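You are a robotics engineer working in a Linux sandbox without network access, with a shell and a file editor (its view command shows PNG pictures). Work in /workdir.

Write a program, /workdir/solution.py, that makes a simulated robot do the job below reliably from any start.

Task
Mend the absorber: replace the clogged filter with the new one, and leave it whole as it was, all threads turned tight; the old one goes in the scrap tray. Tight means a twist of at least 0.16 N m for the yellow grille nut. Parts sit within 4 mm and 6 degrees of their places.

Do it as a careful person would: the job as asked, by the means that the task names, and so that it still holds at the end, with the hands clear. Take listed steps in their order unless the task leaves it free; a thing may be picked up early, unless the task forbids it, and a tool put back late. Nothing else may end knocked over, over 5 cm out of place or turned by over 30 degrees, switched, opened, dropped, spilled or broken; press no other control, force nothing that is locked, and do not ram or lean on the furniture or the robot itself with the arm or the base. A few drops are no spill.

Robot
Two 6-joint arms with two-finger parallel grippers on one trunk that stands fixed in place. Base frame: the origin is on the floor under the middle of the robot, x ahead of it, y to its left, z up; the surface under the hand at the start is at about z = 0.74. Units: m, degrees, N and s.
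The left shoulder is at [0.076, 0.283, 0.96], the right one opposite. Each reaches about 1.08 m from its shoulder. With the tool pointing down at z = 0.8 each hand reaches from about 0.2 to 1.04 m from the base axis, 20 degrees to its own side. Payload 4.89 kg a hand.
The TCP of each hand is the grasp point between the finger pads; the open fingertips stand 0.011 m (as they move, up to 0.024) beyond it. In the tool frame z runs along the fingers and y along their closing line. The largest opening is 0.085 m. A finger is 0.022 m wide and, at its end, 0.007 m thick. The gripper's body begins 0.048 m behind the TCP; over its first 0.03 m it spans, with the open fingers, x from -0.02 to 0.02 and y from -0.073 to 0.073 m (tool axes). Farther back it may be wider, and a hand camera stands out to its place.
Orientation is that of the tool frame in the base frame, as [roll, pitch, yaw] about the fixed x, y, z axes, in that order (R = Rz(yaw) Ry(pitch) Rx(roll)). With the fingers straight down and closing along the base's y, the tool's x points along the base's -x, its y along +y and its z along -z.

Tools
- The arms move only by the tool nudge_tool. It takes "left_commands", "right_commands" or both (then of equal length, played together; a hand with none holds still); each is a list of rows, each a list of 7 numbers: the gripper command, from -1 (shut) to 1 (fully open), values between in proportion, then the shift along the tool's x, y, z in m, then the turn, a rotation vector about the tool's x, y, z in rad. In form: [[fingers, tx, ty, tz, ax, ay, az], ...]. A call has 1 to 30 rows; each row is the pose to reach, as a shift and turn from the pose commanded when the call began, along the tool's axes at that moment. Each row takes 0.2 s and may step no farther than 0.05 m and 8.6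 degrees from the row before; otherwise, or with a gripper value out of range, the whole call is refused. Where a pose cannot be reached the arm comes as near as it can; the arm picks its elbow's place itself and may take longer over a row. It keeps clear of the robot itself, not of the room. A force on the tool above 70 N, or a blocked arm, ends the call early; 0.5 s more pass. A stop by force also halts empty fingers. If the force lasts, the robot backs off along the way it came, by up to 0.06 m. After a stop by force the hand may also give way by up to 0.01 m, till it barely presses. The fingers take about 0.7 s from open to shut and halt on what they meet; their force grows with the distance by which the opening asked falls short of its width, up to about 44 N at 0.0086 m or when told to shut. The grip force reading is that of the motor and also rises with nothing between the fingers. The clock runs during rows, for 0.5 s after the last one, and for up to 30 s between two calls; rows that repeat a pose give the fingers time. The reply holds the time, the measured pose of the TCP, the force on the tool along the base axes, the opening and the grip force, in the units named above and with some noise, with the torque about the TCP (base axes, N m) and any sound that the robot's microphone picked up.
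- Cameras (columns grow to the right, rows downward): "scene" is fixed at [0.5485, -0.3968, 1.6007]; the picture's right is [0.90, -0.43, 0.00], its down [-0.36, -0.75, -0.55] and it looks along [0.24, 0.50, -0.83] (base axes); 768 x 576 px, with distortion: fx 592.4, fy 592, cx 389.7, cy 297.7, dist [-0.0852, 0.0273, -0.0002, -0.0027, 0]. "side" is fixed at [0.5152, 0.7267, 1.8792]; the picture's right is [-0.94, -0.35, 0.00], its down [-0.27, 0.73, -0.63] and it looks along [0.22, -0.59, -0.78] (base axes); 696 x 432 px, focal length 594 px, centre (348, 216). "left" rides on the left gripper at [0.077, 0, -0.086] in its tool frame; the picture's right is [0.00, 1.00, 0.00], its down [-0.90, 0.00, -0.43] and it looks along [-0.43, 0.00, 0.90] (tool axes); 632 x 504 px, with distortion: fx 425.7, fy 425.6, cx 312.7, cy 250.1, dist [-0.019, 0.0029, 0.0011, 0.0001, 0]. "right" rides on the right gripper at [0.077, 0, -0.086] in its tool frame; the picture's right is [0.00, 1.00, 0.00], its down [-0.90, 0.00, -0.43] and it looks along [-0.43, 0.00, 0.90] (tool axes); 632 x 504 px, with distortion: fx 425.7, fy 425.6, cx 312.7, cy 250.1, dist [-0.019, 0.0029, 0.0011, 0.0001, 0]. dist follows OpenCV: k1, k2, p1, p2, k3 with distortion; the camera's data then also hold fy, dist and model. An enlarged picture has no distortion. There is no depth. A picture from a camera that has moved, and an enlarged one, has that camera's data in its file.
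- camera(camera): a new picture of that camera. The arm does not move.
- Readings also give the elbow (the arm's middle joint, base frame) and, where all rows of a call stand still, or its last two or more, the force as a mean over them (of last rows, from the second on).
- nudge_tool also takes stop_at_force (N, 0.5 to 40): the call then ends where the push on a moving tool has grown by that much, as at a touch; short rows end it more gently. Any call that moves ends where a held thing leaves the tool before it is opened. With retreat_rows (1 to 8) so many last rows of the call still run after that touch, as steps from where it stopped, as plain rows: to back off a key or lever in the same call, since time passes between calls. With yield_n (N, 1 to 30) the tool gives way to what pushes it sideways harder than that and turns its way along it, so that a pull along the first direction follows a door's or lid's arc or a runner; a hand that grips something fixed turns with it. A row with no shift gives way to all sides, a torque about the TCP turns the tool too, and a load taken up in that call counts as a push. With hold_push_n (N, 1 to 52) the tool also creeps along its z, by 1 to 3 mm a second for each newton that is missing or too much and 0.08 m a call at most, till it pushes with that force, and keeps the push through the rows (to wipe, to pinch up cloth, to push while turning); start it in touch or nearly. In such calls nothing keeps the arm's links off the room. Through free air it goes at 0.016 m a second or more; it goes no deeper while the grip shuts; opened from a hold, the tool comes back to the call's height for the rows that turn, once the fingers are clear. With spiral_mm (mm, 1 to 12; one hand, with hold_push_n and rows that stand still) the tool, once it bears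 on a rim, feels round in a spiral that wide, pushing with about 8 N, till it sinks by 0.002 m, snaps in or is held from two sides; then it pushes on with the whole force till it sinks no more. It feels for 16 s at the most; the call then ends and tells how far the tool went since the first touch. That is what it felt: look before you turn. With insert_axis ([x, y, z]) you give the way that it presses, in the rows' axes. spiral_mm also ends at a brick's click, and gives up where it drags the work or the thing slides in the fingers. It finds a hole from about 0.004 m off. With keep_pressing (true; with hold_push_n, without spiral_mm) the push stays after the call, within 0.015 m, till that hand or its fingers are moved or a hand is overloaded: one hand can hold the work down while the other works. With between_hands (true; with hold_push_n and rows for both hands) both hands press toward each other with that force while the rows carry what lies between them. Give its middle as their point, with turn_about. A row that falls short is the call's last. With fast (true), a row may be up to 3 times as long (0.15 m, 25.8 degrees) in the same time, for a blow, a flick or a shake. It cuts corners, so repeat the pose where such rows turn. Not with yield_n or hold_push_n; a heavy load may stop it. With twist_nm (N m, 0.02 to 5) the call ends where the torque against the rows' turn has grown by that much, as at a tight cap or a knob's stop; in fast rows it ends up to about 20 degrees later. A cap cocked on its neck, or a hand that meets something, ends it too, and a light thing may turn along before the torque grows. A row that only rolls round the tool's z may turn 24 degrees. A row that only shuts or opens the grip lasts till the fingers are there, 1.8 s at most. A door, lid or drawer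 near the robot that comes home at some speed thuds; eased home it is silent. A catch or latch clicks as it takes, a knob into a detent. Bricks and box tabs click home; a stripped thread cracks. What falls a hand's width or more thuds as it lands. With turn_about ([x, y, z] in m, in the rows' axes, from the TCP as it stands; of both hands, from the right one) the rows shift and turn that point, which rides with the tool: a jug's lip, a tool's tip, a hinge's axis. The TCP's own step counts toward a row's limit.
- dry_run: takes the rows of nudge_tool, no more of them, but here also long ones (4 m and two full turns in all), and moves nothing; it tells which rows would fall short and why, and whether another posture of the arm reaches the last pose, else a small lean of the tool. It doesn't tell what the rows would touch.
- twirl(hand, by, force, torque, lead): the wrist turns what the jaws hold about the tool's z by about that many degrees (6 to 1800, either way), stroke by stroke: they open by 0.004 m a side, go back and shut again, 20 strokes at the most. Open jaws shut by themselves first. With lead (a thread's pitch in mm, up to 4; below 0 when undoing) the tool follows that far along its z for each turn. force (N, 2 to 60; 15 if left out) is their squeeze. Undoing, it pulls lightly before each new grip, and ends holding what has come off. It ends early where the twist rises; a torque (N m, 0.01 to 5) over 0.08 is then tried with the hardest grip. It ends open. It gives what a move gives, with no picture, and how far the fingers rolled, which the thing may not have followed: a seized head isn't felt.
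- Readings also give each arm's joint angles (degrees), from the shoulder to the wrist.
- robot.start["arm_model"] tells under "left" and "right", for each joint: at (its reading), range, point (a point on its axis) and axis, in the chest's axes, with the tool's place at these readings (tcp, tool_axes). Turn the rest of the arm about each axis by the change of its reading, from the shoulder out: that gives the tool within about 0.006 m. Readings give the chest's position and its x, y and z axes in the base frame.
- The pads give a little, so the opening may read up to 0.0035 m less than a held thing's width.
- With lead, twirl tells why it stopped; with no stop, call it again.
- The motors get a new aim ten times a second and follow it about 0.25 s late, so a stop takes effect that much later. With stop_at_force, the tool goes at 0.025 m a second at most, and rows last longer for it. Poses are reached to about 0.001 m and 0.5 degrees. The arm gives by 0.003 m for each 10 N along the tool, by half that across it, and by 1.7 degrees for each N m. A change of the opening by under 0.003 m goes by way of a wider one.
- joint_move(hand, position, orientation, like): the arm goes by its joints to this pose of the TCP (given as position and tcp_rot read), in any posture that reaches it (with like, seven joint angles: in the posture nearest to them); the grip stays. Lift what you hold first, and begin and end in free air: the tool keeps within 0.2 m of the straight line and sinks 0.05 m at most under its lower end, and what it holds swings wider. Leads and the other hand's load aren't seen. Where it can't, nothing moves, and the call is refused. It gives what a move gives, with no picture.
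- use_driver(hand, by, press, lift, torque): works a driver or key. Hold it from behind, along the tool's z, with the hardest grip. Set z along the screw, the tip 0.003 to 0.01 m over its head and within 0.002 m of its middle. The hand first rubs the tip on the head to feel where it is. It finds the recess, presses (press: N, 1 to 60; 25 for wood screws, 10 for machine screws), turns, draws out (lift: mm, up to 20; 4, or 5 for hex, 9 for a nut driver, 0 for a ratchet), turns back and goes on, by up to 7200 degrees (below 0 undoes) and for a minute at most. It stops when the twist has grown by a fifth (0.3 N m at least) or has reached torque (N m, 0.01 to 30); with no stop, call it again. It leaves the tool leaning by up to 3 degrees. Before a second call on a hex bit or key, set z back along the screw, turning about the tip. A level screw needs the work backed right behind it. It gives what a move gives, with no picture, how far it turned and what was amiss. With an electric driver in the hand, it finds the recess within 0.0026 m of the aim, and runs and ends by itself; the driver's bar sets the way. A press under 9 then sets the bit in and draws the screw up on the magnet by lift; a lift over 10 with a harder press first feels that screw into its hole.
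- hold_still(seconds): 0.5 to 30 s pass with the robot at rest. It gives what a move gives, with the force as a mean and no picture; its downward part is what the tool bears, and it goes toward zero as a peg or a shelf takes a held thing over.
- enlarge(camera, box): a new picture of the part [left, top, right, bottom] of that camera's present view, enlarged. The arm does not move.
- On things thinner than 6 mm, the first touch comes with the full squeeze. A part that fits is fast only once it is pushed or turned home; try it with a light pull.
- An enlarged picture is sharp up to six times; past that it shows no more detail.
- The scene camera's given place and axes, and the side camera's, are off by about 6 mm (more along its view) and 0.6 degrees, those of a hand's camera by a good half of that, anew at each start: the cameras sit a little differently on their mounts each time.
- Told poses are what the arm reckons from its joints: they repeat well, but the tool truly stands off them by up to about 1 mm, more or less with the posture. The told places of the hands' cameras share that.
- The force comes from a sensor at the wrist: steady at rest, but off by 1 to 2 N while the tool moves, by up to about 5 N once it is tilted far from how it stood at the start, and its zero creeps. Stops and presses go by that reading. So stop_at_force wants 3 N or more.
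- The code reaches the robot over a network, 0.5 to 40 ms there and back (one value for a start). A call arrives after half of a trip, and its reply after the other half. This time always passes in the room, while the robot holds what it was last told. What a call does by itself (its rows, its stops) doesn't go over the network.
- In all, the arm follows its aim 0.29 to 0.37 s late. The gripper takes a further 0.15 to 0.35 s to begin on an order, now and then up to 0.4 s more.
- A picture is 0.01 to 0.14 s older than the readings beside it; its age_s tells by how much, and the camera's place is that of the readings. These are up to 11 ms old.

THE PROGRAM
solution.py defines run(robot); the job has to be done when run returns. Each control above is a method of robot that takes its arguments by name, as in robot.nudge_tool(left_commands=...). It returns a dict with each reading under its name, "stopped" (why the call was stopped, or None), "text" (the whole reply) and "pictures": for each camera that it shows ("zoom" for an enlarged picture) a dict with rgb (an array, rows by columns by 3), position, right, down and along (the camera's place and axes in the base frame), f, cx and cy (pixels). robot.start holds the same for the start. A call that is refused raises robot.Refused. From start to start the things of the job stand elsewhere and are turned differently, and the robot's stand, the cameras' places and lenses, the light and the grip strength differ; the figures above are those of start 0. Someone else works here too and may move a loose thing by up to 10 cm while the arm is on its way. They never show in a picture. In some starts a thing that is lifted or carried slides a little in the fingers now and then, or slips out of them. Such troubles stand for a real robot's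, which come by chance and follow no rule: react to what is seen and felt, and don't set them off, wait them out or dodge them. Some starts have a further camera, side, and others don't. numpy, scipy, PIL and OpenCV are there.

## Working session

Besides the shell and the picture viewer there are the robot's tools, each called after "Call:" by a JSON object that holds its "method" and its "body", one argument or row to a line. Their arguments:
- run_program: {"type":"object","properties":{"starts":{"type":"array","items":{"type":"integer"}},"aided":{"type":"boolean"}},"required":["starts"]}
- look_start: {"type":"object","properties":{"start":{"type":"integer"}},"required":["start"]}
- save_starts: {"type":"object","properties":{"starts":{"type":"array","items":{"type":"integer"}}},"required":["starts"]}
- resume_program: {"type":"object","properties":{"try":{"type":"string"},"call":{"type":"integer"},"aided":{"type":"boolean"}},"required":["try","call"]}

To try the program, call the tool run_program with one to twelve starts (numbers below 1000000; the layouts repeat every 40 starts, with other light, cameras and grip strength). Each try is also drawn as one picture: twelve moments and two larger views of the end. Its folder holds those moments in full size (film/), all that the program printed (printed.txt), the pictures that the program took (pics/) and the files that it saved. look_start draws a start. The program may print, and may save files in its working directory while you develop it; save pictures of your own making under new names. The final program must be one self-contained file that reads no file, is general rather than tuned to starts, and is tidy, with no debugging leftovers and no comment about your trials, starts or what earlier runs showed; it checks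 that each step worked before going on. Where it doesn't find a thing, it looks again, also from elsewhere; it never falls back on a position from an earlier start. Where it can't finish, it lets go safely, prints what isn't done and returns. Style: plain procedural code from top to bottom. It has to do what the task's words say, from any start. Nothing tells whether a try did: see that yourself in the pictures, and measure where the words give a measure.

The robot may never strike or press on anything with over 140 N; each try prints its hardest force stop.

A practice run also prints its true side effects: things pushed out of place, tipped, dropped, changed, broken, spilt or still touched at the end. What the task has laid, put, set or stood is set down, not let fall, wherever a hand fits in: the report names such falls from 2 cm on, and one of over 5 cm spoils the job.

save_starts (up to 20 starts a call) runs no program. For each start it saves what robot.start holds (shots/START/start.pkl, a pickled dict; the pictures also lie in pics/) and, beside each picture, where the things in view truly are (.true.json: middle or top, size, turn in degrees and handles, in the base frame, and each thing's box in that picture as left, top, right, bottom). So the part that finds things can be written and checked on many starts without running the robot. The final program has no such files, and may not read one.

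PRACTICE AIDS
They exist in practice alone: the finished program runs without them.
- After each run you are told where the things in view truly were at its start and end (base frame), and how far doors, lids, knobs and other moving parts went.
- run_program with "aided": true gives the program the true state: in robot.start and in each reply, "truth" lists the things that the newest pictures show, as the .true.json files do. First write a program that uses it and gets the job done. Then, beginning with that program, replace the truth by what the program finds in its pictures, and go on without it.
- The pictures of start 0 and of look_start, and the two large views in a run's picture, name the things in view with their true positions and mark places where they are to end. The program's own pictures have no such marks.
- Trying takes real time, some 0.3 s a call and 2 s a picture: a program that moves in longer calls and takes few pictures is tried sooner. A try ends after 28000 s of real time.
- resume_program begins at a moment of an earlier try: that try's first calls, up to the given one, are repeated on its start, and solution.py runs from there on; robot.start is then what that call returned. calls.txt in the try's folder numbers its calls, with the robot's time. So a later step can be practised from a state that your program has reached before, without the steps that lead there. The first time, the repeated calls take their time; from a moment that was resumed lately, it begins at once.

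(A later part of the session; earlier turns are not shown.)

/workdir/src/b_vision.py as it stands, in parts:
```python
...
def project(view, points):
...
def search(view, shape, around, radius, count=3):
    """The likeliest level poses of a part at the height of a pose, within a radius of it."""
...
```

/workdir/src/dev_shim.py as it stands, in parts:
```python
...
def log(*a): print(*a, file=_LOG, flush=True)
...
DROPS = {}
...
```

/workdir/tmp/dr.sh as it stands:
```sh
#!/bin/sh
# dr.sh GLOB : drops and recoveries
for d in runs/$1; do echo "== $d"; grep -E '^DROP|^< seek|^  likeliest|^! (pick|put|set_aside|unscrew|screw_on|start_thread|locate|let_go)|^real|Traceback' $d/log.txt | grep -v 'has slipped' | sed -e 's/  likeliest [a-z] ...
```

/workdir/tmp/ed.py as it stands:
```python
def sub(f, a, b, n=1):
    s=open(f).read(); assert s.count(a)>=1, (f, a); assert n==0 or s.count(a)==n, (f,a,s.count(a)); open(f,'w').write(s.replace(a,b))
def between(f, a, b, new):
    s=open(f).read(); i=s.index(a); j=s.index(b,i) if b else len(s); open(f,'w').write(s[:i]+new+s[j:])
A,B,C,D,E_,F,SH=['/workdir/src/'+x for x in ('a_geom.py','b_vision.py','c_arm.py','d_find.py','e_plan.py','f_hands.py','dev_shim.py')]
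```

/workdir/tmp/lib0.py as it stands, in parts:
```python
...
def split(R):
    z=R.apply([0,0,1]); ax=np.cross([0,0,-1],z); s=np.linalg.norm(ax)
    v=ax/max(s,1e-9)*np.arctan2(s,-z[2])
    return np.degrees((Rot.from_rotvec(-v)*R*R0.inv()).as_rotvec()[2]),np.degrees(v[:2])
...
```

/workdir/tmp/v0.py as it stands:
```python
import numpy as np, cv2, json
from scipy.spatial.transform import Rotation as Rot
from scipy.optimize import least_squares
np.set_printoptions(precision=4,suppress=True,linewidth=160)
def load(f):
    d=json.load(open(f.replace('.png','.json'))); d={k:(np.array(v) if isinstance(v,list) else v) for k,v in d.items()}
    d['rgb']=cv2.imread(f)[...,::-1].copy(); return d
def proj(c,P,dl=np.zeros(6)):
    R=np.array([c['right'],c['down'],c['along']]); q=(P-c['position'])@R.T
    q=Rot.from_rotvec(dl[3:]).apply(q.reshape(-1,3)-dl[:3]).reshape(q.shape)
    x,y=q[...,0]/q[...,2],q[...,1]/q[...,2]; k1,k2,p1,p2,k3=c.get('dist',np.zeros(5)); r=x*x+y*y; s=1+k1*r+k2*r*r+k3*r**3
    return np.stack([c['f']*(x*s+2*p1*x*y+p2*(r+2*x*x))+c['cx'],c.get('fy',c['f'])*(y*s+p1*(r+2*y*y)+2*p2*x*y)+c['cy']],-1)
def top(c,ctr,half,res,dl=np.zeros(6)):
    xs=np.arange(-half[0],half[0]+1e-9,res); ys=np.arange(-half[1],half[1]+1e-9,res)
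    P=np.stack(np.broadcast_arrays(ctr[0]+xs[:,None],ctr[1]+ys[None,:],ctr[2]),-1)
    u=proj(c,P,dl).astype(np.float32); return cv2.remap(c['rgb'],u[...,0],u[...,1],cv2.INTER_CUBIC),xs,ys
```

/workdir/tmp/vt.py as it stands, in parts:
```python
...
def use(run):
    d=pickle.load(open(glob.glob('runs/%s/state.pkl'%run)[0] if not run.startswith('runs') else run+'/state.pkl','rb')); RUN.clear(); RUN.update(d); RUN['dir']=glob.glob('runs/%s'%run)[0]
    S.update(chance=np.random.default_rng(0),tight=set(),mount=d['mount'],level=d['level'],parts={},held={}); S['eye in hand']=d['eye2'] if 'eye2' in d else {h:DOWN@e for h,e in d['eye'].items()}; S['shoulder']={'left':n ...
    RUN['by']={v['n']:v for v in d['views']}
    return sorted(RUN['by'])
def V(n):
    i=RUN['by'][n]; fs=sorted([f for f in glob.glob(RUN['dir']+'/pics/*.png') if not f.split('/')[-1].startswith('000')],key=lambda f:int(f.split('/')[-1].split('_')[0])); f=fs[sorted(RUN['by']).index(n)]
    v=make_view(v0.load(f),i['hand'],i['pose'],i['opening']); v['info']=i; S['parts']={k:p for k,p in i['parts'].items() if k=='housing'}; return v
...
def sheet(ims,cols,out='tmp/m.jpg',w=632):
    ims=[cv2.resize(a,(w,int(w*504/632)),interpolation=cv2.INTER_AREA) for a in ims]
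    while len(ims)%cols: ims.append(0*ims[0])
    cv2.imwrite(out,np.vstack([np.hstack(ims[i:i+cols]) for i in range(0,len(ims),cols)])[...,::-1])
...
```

Call:
{"method": "run_program", "body": {
  "starts": [1,5,6,9,11,13,14,20,21,25,29,38],
  "aided": true
}}

```text
start 1: the program ran to its end; ended at 895 s after 313 calls; force stops 0; side effects: none; picture: runs/022_start1/film.png
truly, at the start (base frame, m): new filter middle [0.905, -0.125, 0.761], turned -90.0 degrees; white dust filter middle [0.82, 0.07, 0.817], turned -90.0 degrees; blue grille middle [0.82, 0.07, 0.837], turned -90.0 degrees; yellow grille nut middle [0.82, 0.143, 0.839], turned -90.0 degrees; yellow grille nut middle [0.82, -0.003, 0.839], turned -90.0 degrees; scrap tray top [0.738, -0.2, 0.756], turned -90.0 degrees; scrap tray middle [0.738, -0.2, 0.763], turned -90.0 degrees; absorber housing middle [0.82, 0.07, 0.795], turned -90.0 degrees; absorber work board middle [0.81, 0.07, 0.75], turned -90.0 degrees
truly, at the end (base frame, m): new filter middle [0.905, -0.125, 0.761], turned -90.0 degrees; white dust filter middle [0.82, 0.069, 0.817], turned -90.0 degrees; blue grille middle [0.82, 0.069, 0.837], turned -90.0 degrees; yellow grille nut middle [0.688, 0.109, 0.76], turned 79.0 degrees; yellow grille nut middle [0.686, 0.047, 0.766], turned 3.0 degrees; scrap tray top [0.738, -0.2, 0.756], turned -90.0 degrees; teal t-shirt middle [0.729, 0.685, 0.778], its own corners (two of the hem, then the upper outer ends) [[0.738, 0.807, 0.746], [0.719, 0.658, 0.745], [0.786, 0.679, 0.745], [0.753, 0.723, 0.75]], the middle of its top edge [0.755, 0.727, 0.77], 18% lying open; laundry basket middle [0.725, 0.69, 0.78], turned -90.0 degrees
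Starting over with the left nut: the left nut has slipped out of the fingers.
Starting over with the right nut: the right nut has slipped out of the fingers.
Starting over with the right nut: the fingers met something on their way to the right nut.
Starting over with the right nut: the fingers met something on their way to the right nut.
Starting over with the right nut: neither hand can grip the right nut where it lies.
Starting over with the right nut: the fingers met something on their way to the right nut.
Starting over with the right nut: the fingers met something on their way to the right nut.
Starting over with the right nut: the fingers met something on their way to the right nut.
Starting over with the right nut: the fingers met something on their way to the right nut.
Starting over with the right nut: the fingers met something on their way to the right nut.
Starting over with the right nut: the fingers met something on their way to the right nut.
Starting over with the right nut: the fingers met something on their way to the right nut.
Starting over with the right nut: the fingers met something on their way to the right nut.
Starting over with the right nut: the fingers met something on their way to the right nut.
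Starting over with the right nut: the fingers met something on their way to the right nut.
Stopped: the fingers met something on their way to the right nut.
Not done: right nut to the mat, grille to the mat, dust filter to the mat, clogged filter to the tray, new filter to the housing, dust filter to the housing, grille to the housing, right nut to the housing, left nut to the housing

start 5: the program ran to its end; ended at 974 s after 448 calls; force stops 0; side effects: none; picture: runs/022_start5/film.png
truly, at the start (base frame, m): new filter middle [0.905, -0.075, 0.761], turned -90.0 degrees; white dust filter middle [0.82, 0.12, 0.817], turned -90.0 degrees; blue grille middle [0.82, 0.12, 0.837], turned -90.0 degrees; yellow grille nut middle [0.82, 0.193, 0.839], turned -90.0 degrees; yellow grille nut middle [0.82, 0.047, 0.839], turned -90.0 degrees; scrap tray top [0.738, -0.15, 0.756], turned -90.0 degrees; absorber housing middle [0.82, 0.12, 0.795], turned -90.0 degrees; absorber work board middle [0.81, 0.12, 0.75], turned -90.0 degrees; scrap tray middle [0.738, -0.15, 0.763], turned -90.0 degrees
truly, at the end (base frame, m): new filter middle [0.821, 0.119, 0.799], turned -90.0 degrees; white dust filter middle [0.82, 0.119, 0.817], turned -90.0 degrees; blue grille middle [0.82, 0.119, 0.837], turned -90.0 degrees; yellow grille nut middle [0.82, 0.192, 0.839], turned -52.0 degrees; yellow grille nut middle [0.82, 0.046, 0.839], turned -65.0 degrees; clogged filter middle [0.739, -0.151, 0.765], turned -90.0 degrees; scrap tray top [0.738, -0.151, 0.756], turned -90.0 degrees
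Starting over with the right nut: the right nut has slipped out of the fingers.
Starting over with the clogged filter: the clogged filter has slipped out of the fingers.
Starting over with the left nut: the left nut has slipped out of the fingers.
The filter is changed, the absorber is whole and both nuts are tight.

start 6: the program crashed; ended at 292 s after 138 calls; force stops 0; side effects: none; picture: runs/022_start6/film.png
truly, at the start (base frame, m): new filter middle [0.89, -0.072, 0.761], turned 177.0 degrees; white dust filter middle [0.82, 0.17, 0.817], turned -90.0 degrees; blue grille middle [0.82, 0.17, 0.837], turned -90.0 degrees; yellow grille nut middle [0.82, 0.243, 0.839], turned -90.0 degrees; yellow grille nut middle [0.82, 0.097, 0.839], turned -90.0 degrees; scrap tray top [0.738, -0.1, 0.756], turned -90.0 degrees; scrap tray middle [0.738, -0.1, 0.763], turned -90.0 degrees
truly, at the end (base frame, m): new filter middle [0.89, -0.072, 0.761], turned 177.0 degrees; white dust filter middle [0.82, 0.17, 0.817], turned -90.0 degrees; blue grille middle [0.82, 0.17, 0.837], turned -90.0 degrees; yellow grille nut middle [0.711, 0.228, 0.766], turned 88.0 degrees; yellow grille nut middle [0.82, 0.097, 0.839], turned -90.0 degrees; scrap tray top [0.738, -0.1, 0.756], turned -90.0 degrees; absorber housing middle [0.82, 0.17, 0.795], turned -90.0 degrees; absorber work board middle [0.81, 0.17, 0.75], turned -90.0 degrees; scrap tray middle [0.738, -0.1, 0.763], turned -90.0 degrees; absorber leaflet middle [1.116, 0.129, 0.873], turned -84.0 degrees
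her than a row can; nothing moved.
Starting over with the left nut: row 1 steps farther than a row can; nothing moved.
Starting over with the left nut: row 1 steps farther than a row can; nothing moved.
Starting over with the left nut: row 1 steps farther than a row can; nothing moved.
Starting over with the left nut: row 1 steps farther than a row can; nothing moved.
Starting over with the left nut: row 1 steps farther than a row can; nothing moved.
Starting over with the left nut: row 1 steps farther than a row can; nothing moved.
Starting over with the left nut: row 1 steps farther than a row can; nothing moved.
Starting over with the left nut: row 1 steps farther than a row can; nothing moved.
Stopped: row 1 steps farther than a row can; nothing moved.
Not done: left nut to the mat, right nut to the mat, grille to the mat, dust filter to the mat, clogged filter to the tray, new filter to the housing, dust filter to the housing, grille to the housing, right nut to the housing, left nut to the housing
Traceback (most recent call last):
  File "solution.py", line 1460, in run
    try: _resume(robot) if RESUME else _run(robot)
                                       ~~~~^^^^^^^
  File "solution.py", line 1337, in run
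    rest(hand)
    ~~~~^^^^^^
  File "solution.py", line 625, in rest
    fly(hand, goal)
    ~~~^^^^^^^^^^^^
  File "solution.py", line 616, in fly
    stopped = follow(hand, [within_reach(hand, pose) for pose in poses[:-1]] + [goal])
  File "solution.py", line 578, in follow
    stopped = play(hand, [(*s[:3, 3], *Rotation.from_matrix(s[:3, :3]).as_rotvec()) for s in steps], **stops)
  File "solution.py", line 536, in play
    reply = order("nudge_tool", **{hand + "_commands": [[fingers, *map(float, row)] for row in rows]}, **stops)
  File "solution.py", line 1431, in order
    return _order2(control, **kw)
  File "solution.py", line 1357, in order
    r = _order(control, **kw); _N[0] += 1
  File "solution.py", line 486, in order
    reply = getattr(S["robot"], control)(**arguments)
Refused: row 1 steps farther than a row can; nothing moved

start 9: the program ran to its end; ended at 1103 s after 507 calls; force stops 0; side effects: none; picture: runs/022_start9/film.png
truly, at the start (base frame, m): new filter middle [0.888, -0.055, 0.761], turned 95.0 degrees; white dust filter middle [0.82, 0.12, 0.817], turned -90.0 degrees; blue grille middle [0.82, 0.12, 0.837], turned -90.0 degrees; yellow grille nut middle [0.82, 0.193, 0.839], turned -90.0 degrees; yellow grille nut middle [0.82, 0.047, 0.839], turned -90.0 degrees; scrap tray top [0.738, -0.15, 0.756], turned -90.0 degrees; scrap tray middle [0.738, -0.15, 0.763], turned -90.0 degrees
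truly, at the end (base frame, m): new filter middle [0.821, 0.118, 0.799], turned 90.0 degrees; white dust filter middle [0.82, 0.119, 0.817], turned -90.0 degrees; blue grille middle [0.82, 0.12, 0.837], turned -90.0 degrees; yellow grille nut middle [0.82, 0.192, 0.839], turned -91.0 degrees; yellow grille nut middle [0.82, 0.046, 0.839], turned -47.0 degrees; clogged filter middle [0.739, -0.15, 0.765], turned -90.0 degrees; scrap tray top [0.738, -0.15, 0.756], turned -90.0 degrees
Starting over with the grille: the grille has slipped out of the fingers.
Starting over with the new filter: the new filter has slipped out of the fingers.
Starting over with the dust filter: the fingers shut to 0.0029 m, which is not the dust filter.
Starting over with the dust filter: the dust filter has slipped out of the fingers.
Starting over with the grille: the grille has slipped out of the fingers.
The filter is changed, the absorber is whole and both nuts are tight.

start 11: the program ran to its end; ended at 1184 s after 496 calls; force stops 0; side effects: none; picture: runs/022_start11/film.png
truly, at the start (base frame, m): new filter middle [0.955, 0.025, 0.761], turned -90.0 degrees; white dust filter middle [0.87, 0.22, 0.817], turned -90.0 degrees; blue grille middle [0.87, 0.22, 0.837], turned -90.0 degrees; yellow grille nut middle [0.87, 0.293, 0.839], turned -90.0 degrees; yellow grille nut middle [0.87, 0.147, 0.839], turned -90.0 degrees; scrap tray top [0.788, -0.05, 0.756], turned -90.0 degrees; scrap tray middle [0.788, -0.05, 0.763], turned -90.0 degrees; absorber housing middle [0.87, 0.22, 0.795], turned -90.0 degrees
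truly, at the end (base frame, m): new filter middle [0.871, 0.22, 0.799], turned -90.0 degrees; white dust filter middle [0.87, 0.22, 0.817], turned -90.0 degrees; blue grille middle [0.87, 0.22, 0.837], turned -90.0 degrees; yellow grille nut middle [0.738, 0.259, 0.76], turned 167.0 degrees; yellow grille nut middle [0.719, 0.127, 0.76], turned 37.0 degrees; clogged filter middle [0.788, -0.051, 0.765], turned -90.0 degrees; scrap tray top [0.788, -0.05, 0.756], turned -90.0 degrees
Starting over with the left nut: the left nut has slipped out of the fingers.
Starting over with the dust filter: the dust filter has slipped out of the fingers.
Starting over with the new filter: the new filter has slipped out of the fingers.
Starting over with the dust filter: the dust filter has slipped out of the fingers.
Starting over with the grille: the grille has slipped out of the fingers.
Starting over with the right nut: the right nut has slipped out of the fingers.
Starting over with the right nut: the right nut is no longer where it was seen.
Starting over with the right nut: neither hand can grip the right nut where it lies.
Starting over with the right nut: the right nut is no longer where it was seen.
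Starting over with the right nut: the right nut is no longer where it was seen.
Starting over with the right nut: the right nut is no longer where it was seen.
Starting over with the right nut: neither hand can grip the right nut where it lies.
Starting over with the right nut: the right nut is no longer where it was seen.
Starting over with the right nut: the fingers shut to 0.0000 m, which is not the right nut.
Starting over with the right nut: the fingers met something on their way to the right nut.
Starting over with the right nut: the fingers met something on their way to the right nut.
Starting over with the right nut: the fingers met something on their way to the right nut.
Starting over with the right nut: the fingers met something on their way to the right nut.
Stopped: the fingers met something on their way to the right nut.
Not done: right nut to the housing, left nut to the housing

start 13: the program ran to its end; ended at 1063 s after 496 calls; force stops 0; side effects: none; picture: runs/022_start13/film.png
truly, at the start (base frame, m): new filter middle [0.896, -0.16, 0.761], turned -160.0 degrees; white dust filter middle [0.82, 0.07, 0.817], turned -90.0 degrees; blue grille middle [0.82, 0.07, 0.837], turned -90.0 degrees; yellow grille nut middle [0.82, 0.143, 0.839], turned -90.0 degrees; yellow grille nut middle [0.82, -0.003, 0.839], turned -90.0 degrees; scrap tray top [0.738, -0.2, 0.756], turned -90.0 degrees; scrap tray middle [0.738, -0.2, 0.763], turned -90.0 degrees; absorber housing middle [0.82, 0.07, 0.795], turned -90.0 degrees; absorber work board middle [0.81, 0.07, 0.75], turned -90.0 degrees
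truly, at the end (base frame, m): new filter middle [0.821, 0.069, 0.799], turned 90.0 degrees; white dust filter middle [0.821, 0.07, 0.817], turned -90.0 degrees; blue grille middle [0.821, 0.07, 0.837], turned -90.0 degrees; yellow grille nut middle [0.821, 0.143, 0.839], turned 43.0 degrees; yellow grille nut middle [0.82, -0.003, 0.839], turned -51.0 degrees; clogged filter middle [0.74, -0.2, 0.765], turned -90.0 degrees; scrap tray top [0.738, -0.2, 0.756], turned -90.0 degrees; laundry basket middle [0.725, 0.69, 0.78], turned -90.0 degrees
Starting over with the dust filter: the dust filter has slipped out of the fingers.
Starting over with the dust filter: the dust filter has slipped out of the fingers.
Starting over with the grille: the grille has slipped out of the fingers.
Starting over with the left nut: the left nut has slipped out of the fingers.
The filter is changed, the absorber is whole and both nuts are tight.

start 14: the program ran to its end; ended at 1093 s after 501 calls; force stops 0; side effects: none; picture: runs/022_start14/film.png
truly, at the start (base frame, m): new filter middle [0.894, -0.003, 0.761], turned 10.0 degrees; white dust filter middle [0.82, 0.22, 0.817], turned -90.0 degrees; blue grille middle [0.82, 0.22, 0.837], turned -90.0 degrees; yellow grille nut middle [0.82, 0.293, 0.839], turned -90.0 degrees; yellow grille nut middle [0.82, 0.147, 0.839], turned -90.0 degrees; scrap tray top [0.738, -0.05, 0.756], turned -90.0 degrees; scrap tray middle [0.738, -0.05, 0.763], turned -90.0 degrees; absorber housing middle [0.82, 0.22, 0.795], turned -90.0 degrees; absorber work board middle [0.81, 0.22, 0.75], turned -90.0 degrees
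truly, at the end (base frame, m): new filter middle [0.82, 0.219, 0.799], turned -90.0 degrees; white dust filter middle [0.82, 0.22, 0.817], turned -90.0 degrees; blue grille middle [0.821, 0.22, 0.837], turned -90.0 degrees; yellow grille nut middle [0.821, 0.292, 0.839], turned 119.0 degrees; yellow grille nut middle [0.82, 0.146, 0.839], turned 64.0 degrees; clogged filter middle [0.739, -0.051, 0.765], turned -90.0 degrees; scrap tray top [0.738, -0.05, 0.756], turned -90.0 degrees
Starting over with the left nut: the left nut has slipped out of the fingers.
Starting over with the right nut: the right nut has slipped out of the fingers.
Starting over with the dust filter: the dust filter has slipped out of the fingers.
Starting over with the new filter: the new filter has slipped out of the fingers.
Starting over with the dust filter: the dust filter has slipped out of the fingers.
Starting over with the right nut: the right nut has slipped out of the fingers.
Starting over with the left nut: the left nut has slipped out of the fingers.
The filter is changed, the absorber is whole and both nuts are tight.

start 20: the program ran to its end; ended at 1396 s after 590 calls; force stops 0; side effects: absorber clogged was dropped, not set down; picture: runs/022_start20/film.png
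truly, at the start (base frame, m): new filter middle [1.005, 0.025, 0.761], turned -90.0 degrees; white dust filter middle [0.92, 0.22, 0.817], turned -90.0 degrees; blue grille middle [0.92, 0.22, 0.837], turned -90.0 degrees; yellow grille nut middle [0.92, 0.293, 0.839], turned -90.0 degrees; yellow grille nut middle [0.92, 0.147, 0.839], turned -90.0 degrees; scrap tray top [0.838, -0.05, 0.756], turned -90.0 degrees; scrap tray middle [0.838, -0.05, 0.763], turned -90.0 degrees; absorber housing middle [0.92, 0.22, 0.795], turned -90.0 degrees
truly, at the end (base frame, m): new filter middle [0.921, 0.218, 0.799], turned -90.0 degrees; white dust filter middle [0.92, 0.218, 0.817], turned -90.0 degrees; blue grille middle [0.921, 0.22, 0.837], turned -90.0 degrees; yellow grille nut middle [0.793, 0.258, 0.76], turned -105.0 degrees; yellow grille nut middle [0.921, 0.146, 0.839], turned -71.0 degrees; clogged filter middle [0.835, -0.051, 0.765], turned -90.0 degrees; scrap tray top [0.838, -0.05, 0.756], turned -90.0 degrees
Starting over with the left nut: the left nut has slipped out of the fingers.
Starting over with the grille: the grille has slipped out of the fingers.
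Starting over with the clogged filter: the clogged filter has slipped out of the fingers.
Starting over with the left nut: the fingers met something on their way to the left nut.
Starting over with the left nut: the fingers met something on their way to the left nut.
Starting over with the left nut: the fingers met something on their way to the left nut.
Starting over with the left nut: the left nut has slid in the fingers.
Starting over with the left nut: the left nut has slid in the fingers.
Starting over with the left nut: the fingers met something on their way to the left nut.
Starting over with the left nut: the left nut has slid in the fingers.
Starting over with the left nut: the fingers met something on their way to the left nut.
Starting over with the left nut: the fingers met something on their way to the left nut.
Starting over with the left nut: the fingers met something on their way to the left nut.
Starting over with the left nut: the fingers met something on their way to the left nut.
Starting over with the left nut: the left nut has slid in the fingers.
Starting over with the left nut: the left nut has slid in the fingers.
Starting over with the left nut: the fingers met something on their way to the left nut.
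Stopped: the fingers met something on their way to the left nut.
Not done: left nut to the housing

start 21: the program ran to its end; ended at 1210 s after 549 calls; force stops 0; side effects: none; picture: runs/022_start21/film.png
truly, at the start (base frame, m): new filter middle [1.005, 0.025, 0.761], turned -90.0 degrees; white dust filter middle [0.92, 0.22, 0.817], turned -90.0 degrees; blue grille middle [0.92, 0.22, 0.837], turned -90.0 degrees; yellow grille nut middle [0.92, 0.293, 0.839], turned -90.0 degrees; yellow grille nut middle [0.92, 0.147, 0.839], turned -90.0 degrees; scrap tray top [0.838, -0.05, 0.756], turned -90.0 degrees; scrap tray middle [0.838, -0.05, 0.763], turned -90.0 degrees
truly, at the end (base frame, m): new filter middle [0.92, 0.218, 0.799], turned -90.0 degrees; white dust filter middle [0.92, 0.219, 0.817], turned -90.0 degrees; blue grille middle [0.92, 0.219, 0.837], turned -90.0 degrees; yellow grille nut middle [0.92, 0.292, 0.839], turned -30.0 degrees; yellow grille nut middle [0.92, 0.146, 0.839], turned -10.0 degrees; clogged filter middle [0.838, -0.05, 0.765], turned -90.0 degrees; scrap tray top [0.838, -0.05, 0.756], turned -90.0 degrees
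Starting over with the left nut: the left nut has slipped out of the fingers.
Starting over with the right nut: the right nut has slipped out of the fingers.
Starting over with the clogged filter: the clogged filter has slipped out of the fingers.
Starting over with the new filter: the new filter is no longer where it was seen.
Starting over with the dust filter: the dust filter has slipped out of the fingers.
Starting over with the grille: the grille has slipped out of the fingers.
Starting over with the grille: the grille has slipped out of the fingers.
Starting over with the left nut: the left nut has slipped out of the fingers.
The filter is changed, the absorber is whole and both nuts are tight.

start 25: the program ran to its end; ended at 861 s after 283 calls; force stops 0; side effects: none; picture: runs/022_start25/film.png
truly, at the start (base frame, m): new filter middle [0.955, -0.025, 0.761], turned -90.0 degrees; white dust filter middle [0.87, 0.17, 0.817], turned -90.0 degrees; blue grille middle [0.87, 0.17, 0.837], turned -90.0 degrees; yellow grille nut middle [0.87, 0.243, 0.839], turned -90.0 degrees; yellow grille nut middle [0.87, 0.097, 0.839], turned -90.0 degrees; scrap tray top [0.788, -0.1, 0.756], turned -90.0 degrees; scrap tray middle [0.788, -0.1, 0.763], turned -90.0 degrees
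truly, at the end (base frame, m): new filter middle [0.955, -0.025, 0.761], turned -90.0 degrees; white dust filter middle [0.802, 0.43, 0.763], turned -90.0 degrees; blue grille middle [0.908, 0.449, 0.762], turned -90.0 degrees; yellow grille nut middle [0.738, 0.21, 0.76], turned 62.0 degrees; yellow grille nut middle [0.737, 0.126, 0.76], turned 74.0 degrees; clogged filter middle [0.788, -0.1, 0.765], turned -90.0 degrees; scrap tray top [0.788, -0.1, 0.756], turned -90.0 degrees
Starting over with the dust filter: the dust filter has slipped out of the fingers.
Starting over with the new filter: neither hand can grip the new filter where it lies.
Starting over with the new filter: neither hand can grip the new filter where it lies.
Starting over with the new filter: neither hand can grip the new filter where it lies.
Starting over with the new filter: neither hand can grip the new filter where it lies.
Starting over with the new filter: neither hand can grip the new filter where it lies.
Starting over with the new filter: neither hand can grip the new filter where it lies.
Starting over with the new filter: neither hand can grip the new filter where it lies.
Starting over with the new filter: neither hand can grip the new filter where it lies.
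Starting over with the new filter: neither hand can grip the new filter where it lies.
Starting over with the new filter: neither hand can grip the new filter where it lies.
Starting over with the new filter: neither hand can grip the new filter where it lies.
Starting over with the new filter: neither hand can grip the new filter where it lies.
Starting over with the new filter: neither hand can grip the new filter where it lies.
Starting over with the new filter: neither hand can grip the new filter where it lies.
Stopped: neither hand can grip the new filter where it lies.
Not done: new filter to the housing, dust filter to the housing, grille to the housing, right nut to the housing, left nut to the housing

start 29: the program ran to its end; ended at 1039 s after 472 calls; force stops 0; side effects: none; picture: runs/022_start29/film.png
truly, at the start (base frame, m): new filter middle [0.948, -0.146, 0.761], turned -7.0 degrees; white dust filter middle [0.87, 0.07, 0.817], turned -90.0 degrees; blue grille middle [0.87, 0.07, 0.837], turned -90.0 degrees; yellow grille nut middle [0.87, 0.143, 0.839], turned -90.0 degrees; yellow grille nut middle [0.87, -0.003, 0.839], turned -90.0 degrees; scrap tray top [0.788, -0.2, 0.756], turned -90.0 degrees; scrap tray middle [0.788, -0.2, 0.763], turned -90.0 degrees; absorber housing middle [0.87, 0.07, 0.795], turned -90.0 degrees
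truly, at the end (base frame, m): new filter middle [0.871, 0.068, 0.799], turned -90.0 degrees; white dust filter middle [0.871, 0.068, 0.817], turned -90.0 degrees; blue grille middle [0.871, 0.069, 0.837], turned -90.0 degrees; yellow grille nut middle [0.871, 0.142, 0.839], turned -73.0 degrees; yellow grille nut middle [0.87, -0.004, 0.839], turned 24.0 degrees; clogged filter middle [0.788, -0.2, 0.765], turned -90.0 degrees; scrap tray top [0.788, -0.2, 0.756], turned -90.0 degrees
Starting over with the grille: the grille has slipped out of the fingers.
Starting over with the new filter: the new filter has slipped out of the fingers.
Starting over with the dust filter: the dust filter has slipped out of the fingers.
Starting over with the right nut: the right nut has slipped out of the fingers.
The filter is changed, the absorber is whole and both nuts are tight.

start 38: the program ran to its end; ended at 1698 s after 727 calls; force stops 0; side effects: none; picture: runs/022_start38/film.png
truly, at the start (base frame, m): new filter middle [0.902, -0.242, 0.761], turned 89.0 degrees; white dust filter middle [0.82, 0.02, 0.817], turned -90.0 degrees; blue grille middle [0.82, 0.02, 0.837], turned -90.0 degrees; yellow grille nut middle [0.82, 0.093, 0.839], turned -90.0 degrees; yellow grille nut middle [0.82, -0.053, 0.839], turned -90.0 degrees; scrap tray top [0.738, -0.25, 0.756], turned -90.0 degrees; scrap tray middle [0.738, -0.25, 0.763], turned -90.0 degrees; absorber housing middle [0.82, 0.02, 0.795], turned -90.0 degrees
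truly, at the end (base frame, m): new filter middle [0.817, 0.017, 0.804], turned 89.0 degrees; white dust filter middle [0.816, 0.018, 0.822], turned -91.0 degrees; blue grille middle [0.815, 0.016, 0.842], turned -91.0 degrees; yellow grille nut middle [0.686, 0.061, 0.76], turned 106.0 degrees; yellow grille nut middle [0.813, -0.056, 0.844], turned -102.0 degrees; clogged filter middle [0.735, -0.251, 0.765], turned -90.0 degrees; scrap tray top [0.737, -0.251, 0.756], turned -90.0 degrees; teal t-shirt middle [0.729, 0.635, 0.778], its own corners (two of the hem, then the upper outer ends) [[0.738, 0.757, 0.746], [0.719, 0.608, 0.745], [0.786, 0.629, 0.745], [0.753, 0.673, 0.75]], the middle of its top edge [0.755, 0.677, 0.77], 18% lying open; laundry basket middle [0.725, 0.64, 0.78], turned -90.0 degrees; scrap tray middle [0.737, -0.251, 0.763], turned -90.0 degrees
Starting over with the dust filter: the dust filter has slipped out of the fingers.
Starting over with the new filter: the new filter has slipped out of the fingers.
Starting over with the grille: the grille has slipped out of the fingers.
Starting over with the right nut: the right nut has slipped out of the fingers.
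Starting over with the right nut: the fingers met something on their way to the right nut.
Starting over with the left nut: the left nut has slipped out of the fingers.
Starting over with the left nut: the fingers met something on their way to the left nut.
Starting over with the left nut: the fingers met something on their way to the left nut.
Starting over with the left nut: the fingers met something on their way to the left nut.
Starting over with the left nut: the picture does not show how the left nut lies in the fingers.
Starting over with the left nut: the left nut has slid in the fingers.
Starting over with the left nut: the fingers met something on their way to the left nut.
Starting over with the left nut: the left nut does not catch on its thread.
Starting over with the left nut: the fingers met something on their way to the left nut.
Starting over with the left nut: the fingers met something on their way to the left nut.
Starting over with the left nut: the fingers met something on their way to the left nut.
Starting over with the left nut: the fingers met something on their way to the left nut.
Starting over with the left nut: the fingers met something on their way to the left nut.
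Starting over with the left nut: the fingers met something on their way to the left nut.
Stopped: the fingers met something on their way to the left nut.
Not done: left nut to the housing
```

```bash
cd /workdir
sh tmp/dr.sh '022*' 330 | grep -v "^$" | cut -c1-330
```

```text
== runs/022_start1
DROP left nut row 18 of 22 L1:0.85 L2:1.00 => tilt 0.0 centre [0.6874 0.1096 0.7607] T[0.688, 0.109, 0.76] t 0 T[0.82, -0.003, 0.839] t 0 
DROP right nut row 17 of 22 L1:0.74 L2:0.61 => tilt 87.8 centre [0.6855 0.0538 0.7657] T[0.688, 0.109, 0.76] t 0 T[0.686, 0.047, 0.766] t 90 ! pick the fingers met something on their way to the right nut L1:0.74 L2:0.60 => tilt 87.9 centre [0.6854 0.0536 0.7657] T[0.688, 0.109, 0.76] t 0 T[0.686, 0.047, 0.766] t 90 ! pick the fi
== runs/022_start11
DROP left nut row 4 of 22 L1:1.00 L2:0.97 => tilt 0.0 centre [0.8288 0.2822 0.8398] T[0.829, 0.282, 0.839] t 0 T[0.87, 0.147, 0.839] t 0 L1:0.99 L2:1.00 => tilt 0.0 centre [0.7613 0.5712 0.7614] T[0.761, 0.571, 0.761] t 0 
DROP new filter row 4 of 15 L1:0.91 L2:0.98 => tilt 0.0 centre [0.9424 0.0628 0.7614] T[0.942, 0.063, 0.761] t 0 
DROP dust filter row 7 of 20 L1:0.98 L2:1.00 => tilt 2.3 centre [0.7966 0.4583 0.7638] T[0.797, 0.458, 0.763] t 2 
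DROP grille row 7 of 15 L1:0.89 L2:0.94 => tilt 6.6 centre [0.891  0.3926 0.7632] T[0.891, 0.393, 0.769] t 7 
DROP right nut row 11 of 22 L1:1.00 L2:0.87 => tilt 26.1 centre [0.7879 0.1604 0.7615] T[0.738, 0.259, 0.76] t 0 T[0.786, 0.161, 0.765] t 158 ! pick the right nut is no longer where it was seen L1:1.00 L2:0.87 => tilt 26.8 centre [0.7881 0.1603 0.7608] T[0.738, 0.259, 0.76] t 0 T[0.786, 0.161, 0.765] t 158 L1:1.00 L2:0.82 => til
== runs/022_start13
DROP dust filter row 13 of 20 L1:0.99 L2:1.00 => tilt 0.0 centre [0.7348 0.3849 0.762 ] T[0.734, 0.384, 0.761] t 0 
DROP dust filter row 12 of 18 L1:1.00 L2:0.99 => tilt 9.3 centre [0.7981 0.1403 0.8438] T[0.797, 0.14, 0.843] t 9 
DROP grille row 5 of 15 L1:0.98 L2:0.96 => tilt 4.1 centre [0.8493 0.2835 0.761 ] T[0.849, 0.284, 0.768] t 4 
DROP left nut row 18 of 22 L1:1.00 L2:1.00 => tilt 0.0 centre [0.7982 0.1378 0.8399] T[0.797, 0.138, 0.839] t 0 T[0.82, -0.003, 0.839] t 0 real 2401.2625057697296 calls 496 
== runs/022_start14
DROP left nut row 7 of 22 L1:1.00 L2:0.99 => tilt 0.0 centre [0.7643 0.2788 0.8392] T[0.764, 0.279, 0.839] t 0 T[0.82, 0.147, 0.839] t 0 
DROP right nut row 17 of 22 L1:1.00 L2:0.96 => tilt 0.0 centre [0.6986 0.179  0.7603] T[0.688, 0.26, 0.76] t 0 T[0.698, 0.179, 0.76] t 0 
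DROP dust filter row 13 of 21 L1:0.98 L2:1.00 => tilt 0.0 centre [0.7283 0.5188 0.7613] T[0.728, 0.519, 0.761] t 0 
DROP new filter row 4 of 20 L1:0.94 L2:0.99 => tilt 0.0 centre [0.8874 0.0076 0.7613] T[0.888, 0.008, 0.761] t 0 
DROP dust filter row 6 of 18 L1:0.99 L2:1.00 => tilt 2.9 centre [0.7568 0.425  0.7634] T[0.757, 0.425, 0.763] t 3 
DROP right nut row 17 of 22 L1:0.99 L2:0.95 => tilt 0.0 centre [0.7991 0.1573 0.8394] T[0.688, 0.26, 0.76] t 0 T[0.799, 0.157, 0.839] t 0 
DROP left nut row 18 of 22 L1:1.00 L2:0.97 => tilt 0.0 centre [0.7888 0.2831 0.8391] T[0.789, 0.283, 0.839] t 0 T[0.82, 0.147, 0.839] t 0 real 2520.7130587100983 calls 501 
== runs/022_start20
DROP left nut row 17 of 22 L1:0.99 L2:0.95 => tilt 13.3 centre [0.7822 0.2979 0.7565] T[0.783, 0.298, 0.76] t 180 T[0.92, 0.147, 0.839] t 0 
DROP grille row 6 of 17 L1:0.94 L2:0.85 => tilt 31.5 centre [0.9322 0.3629 0.7981] T[0.932, 0.367, 0.805] t 31 
DROP clogged filter row 13 of 18 L1:0.73 L2:0.79 => tilt 0.0 centre [ 0.8278 -0.0475  0.7664] T[0.828, -0.048, 0.765] t 0 ! pick the fingers met something on their way to the left nut L1:1.00 L2:0.98 => tilt 13.2 centre [0.7823 0.2981 0.7557] T[0.783, 0.298, 0.76] t 180 T[0.921, 0.146, 0.839] t 0 ! pick the fingers met something
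== runs/022_start21
DROP left nut row 12 of 22 L1:1.00 L2:0.97 => tilt 0.0 centre [0.8276 0.2683 0.7607] T[0.828, 0.268, 0.76] t 0 T[0.92, 0.147, 0.839] t 0 
DROP right nut row 2 of 22 L1:1.00 L2:1.00 => tilt 0.0 centre [0.8931 0.1432 0.8399] T[0.828, 0.268, 0.76] t 0 T[0.893, 0.143, 0.839] t 0 
DROP clogged filter row 14 of 18 L1:0.71 L2:0.79 => tilt 0.0 centre [ 0.8379 -0.0481  0.7652] T[0.838, -0.048, 0.765] t 0 ! pick the new filter is no longer where it was seen L1:0.86 L2:0.99 => tilt 0.0 centre [0.8138 0.4355 0.7617] T[0.814, 0.435, 0.761] t 0 
DROP dust filter row 16 of 20 L1:0.98 L2:1.00 => tilt 0.0 centre [0.9202 0.2194 0.8177] T[0.921, 0.219, 0.817] t 0 L1:0.97 L2:0.96 => tilt 8.7 centre [0.9142 0.2318 0.8395] T[0.913, 0.232, 0.847] t 9 L1:0.98 L2:0.99 => tilt 0.0 centre [0.9553 0.4994 0.7547] T[0.956, 0.5, 0.762] t 0 
DROP left nut row 6 of 11 L1:1.00 L2:0.99 => tilt 0.0 centre [0.7878 0.2494 0.7607] T[0.788, 0.25, 0.76] t 0 T[0.92, 0.146, 0.839] t 0 real 2804.5020768642426 calls 549 
== runs/022_start25
DROP dust filter row 11 of 21 L1:0.98 L2:1.00 => tilt 2.5 centre [0.8017 0.4296 0.764 ] T[0.802, 0.43, 0.763] t 2 L1:0.83 L2:0.95 => tilt 0.0 centre [ 0.9551 -0.0255  0.7619] T[0.955, -0.025, 0.761] t 0 L1:0.82 L2:0.95 => tilt 0.0 centre [ 0.9551 -0.0256  0.7619] T[0.955, -0.025, 0.761] t 0 L1:0.81 L2:0.94 => tilt 0.0 centre [ 0
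== runs/022_start29
DROP grille row 12 of 17 L1:1.00 L2:1.00 => tilt 0.0 centre [0.9062 0.3488 0.7541] T[0.907, 0.349, 0.762] t 0 
DROP new filter row 4 of 18 L1:0.92 L2:0.95 => tilt 0.0 centre [ 0.9414 -0.1401  0.7611] T[0.941, -0.14, 0.761] t 0 
DROP dust filter row 15 of 19 L1:0.99 L2:0.99 => tilt 10.9 centre [0.8702 0.0776 0.8357] T[0.871, 0.078, 0.836] t 11 L1:0.93 L2:0.93 => tilt 0.0 centre [ 0.8559 -0.1022  0.7601] T[0.736, 0.11, 0.76] t 0 T[0.857, -0.102, 0.76] t 0 real 2426.1797907352448 calls 472 
== runs/022_start38
DROP dust filter row 14 of 21 L1:0.99 L2:1.00 => tilt 0.0 centre [0.7331 0.3363 0.7622] T[0.733, 0.336, 0.761] t 0 
DROP new filter row 13 of 17 L1:0.99 L2:0.89 => tilt 0.0 centre [0.8201 0.0194 0.8002] T[0.82, 0.019, 0.799] t 0 
DROP grille row 7 of 15 L1:0.87 L2:0.94 => tilt 5.8 centre [0.8373 0.1927 0.7641] T[0.837, 0.193, 0.769] t 7 
DROP right nut row 7 of 22 L1:1.00 L2:0.98 => tilt 40.1 centre [ 0.7158 -0.0289  0.7636] T[0.687, 0.06, 0.76] t 0 T[0.716, -0.029, 0.762] t 39 ! pick the fingers met something on their way to the right nut L1:1.00 L2:0.98 => tilt 39.8 centre [ 0.7156 -0.0293  0.7633] T[0.687, 0.06, 0.76] t 0 T[0.716, -0.029, 0.762] t 39 
DROP left nut row 6 of 22 L1:0.57 L2:0.57 => tilt 78.2 centre [0.6827 0.097  0.7674] T[0.684, 0.098, 0.766] t 90 T[0.82, -0.054, 0.839] t 0 ! pick the fingers met something on their way to the left nut L1:0.84 L2:0.65 => tilt 85.7 centre [0.6859 0.1043 0.766 ] T[0.684, 0.098, 0.766] t 90 T[0.82, -0.054, 0.839] t 0 ! pick the fin
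== runs/022_start5
DROP right nut row 14 of 22 L1:0.87 L2:1.00 => tilt 0.0 centre [0.7028 0.0774 0.7608] T[0.688, 0.16, 0.76] t 0 T[0.703, 0.078, 0.76] t 0 
DROP clogged filter row 7 of 18 L1:0.79 L2:0.86 => tilt 16.3 centre [ 0.773  -0.0415  0.7764] T[0.773, -0.041, 0.775] t 15 
DROP left nut row 6 of 22 L1:0.75 L2:0.96 => tilt 0.0 centre [0.7032 0.1752 0.7608] T[0.703, 0.175, 0.76] t 0 T[0.82, 0.046, 0.839] t 0 real 2188.9123697280884 calls 448 
== runs/022_start6
DROP left nut row 8 of 22 L1:0.44 L1:0.75 L2:0.72 => tilt 85.6 centre [0.7113 0.2278 0.7669] T[0.711, 0.228, 0.766] t 90 T[0.82, 0.097, 0.839] t 0 L1:0.71 L2:0.67 => tilt 85.3 centre [0.7174 0.2279 0.7665] T[0.711, 0.228, 0.766] t 90 T[0.82, 0.097, 0.839] t 0 ! pick the right hand was stopped: stopped in row 3 (right hand): the 
== runs/022_start9
DROP grille row 5 of 17 L1:0.97 L2:0.93 => tilt 39.7 centre [0.8348 0.2341 0.8075] T[0.835, 0.239, 0.814] t 40 
DROP new filter row 1 of 14 L1:0.92 L2:0.93 => tilt 0.0 centre [ 0.8875 -0.0562  0.7616] T[0.887, -0.056, 0.761] t 0 ! pick the fingers shut to 0.0029 m, which is not the dust filter L1:0.99 L2:1.00 => tilt 0.0 centre [0.7112 0.4174 0.7616] T[0.711, 0.417, 0.761] t 0 
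DROP dust filter row 12 of 18 L1:1.00 L2:1.00 => tilt 9.1 centre [0.7986 0.1725 0.8437] T[0.799, 0.172, 0.843] t 9 
DROP grille row 4 of 15 L1:0.97 L2:0.97 => tilt 3.5 centre [0.8503 0.3555 0.7597] T[0.851, 0.356, 0.767] t 3 real 2485.637092113495 calls 507 
```

```bash
cd /workdir; cat > tmp/q6.py <<'E'
exec(open('tmp/vt.py').read())
import re
ims=[]
for run,which in (('022_start20',0),('022_start11',5),('022_start1',1),('022_start6',0)):
    use(run); L=open('runs/'+run+'/log.txt').read().split('\n'); pics=[]; k=0
    for l in L:
        if ' picture ' in l and l.startswith('   '): pics.append(int(l.split()[0]))
        if l.startswith('< seek'):
            if k==which:
                c=[float(x) for x in re.search(r'centre \[(.*?)\]',l).group(1).split()]
                for n in pics[-2:]:
                    v=V(n); p=project(v,np.array(c)).astype(int); im=np.pad(v['rgb'],((60,60),(75,75),(0,0)))[p[1]:p[1]+120,p[0]:p[0]+150]; ims.append(cv2.resize(im,None,fx=3,fy=3,interpolation=cv2.INTER_CUBIC))
                print(run,pics[-2:],l[:100])
            k+=1
sheet(ims,4,w=450)
E
python tmp/q6.py
```

```text
022_start20 [92, 94] < seek left nut [0.7841 0.2983 0.7643] yaw -0.1 lean -2.8 13.0 tilt 13.3 centre [0.7822 0.2979 0.756
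022_start11 [357, 359] < seek right nut [0.7845 0.1614 0.7687] yaw 155.9 lean -7.5 -25.1 tilt 26.1 centre [0.7879 0.1604 0.
022_start1 [152, 154] < seek right nut [0.6858 0.0458 0.7661] yaw 33.8 lean 87.8 3.1 tilt 87.8 centre [0.6855 0.0538 0.765
022_start6 [99, 101] < seek left nut [0.7193 0.2278 0.7675] yaw 112.7 lean 0.8 85.6 tilt 85.6 centre [0.7113 0.2278 0.766
```

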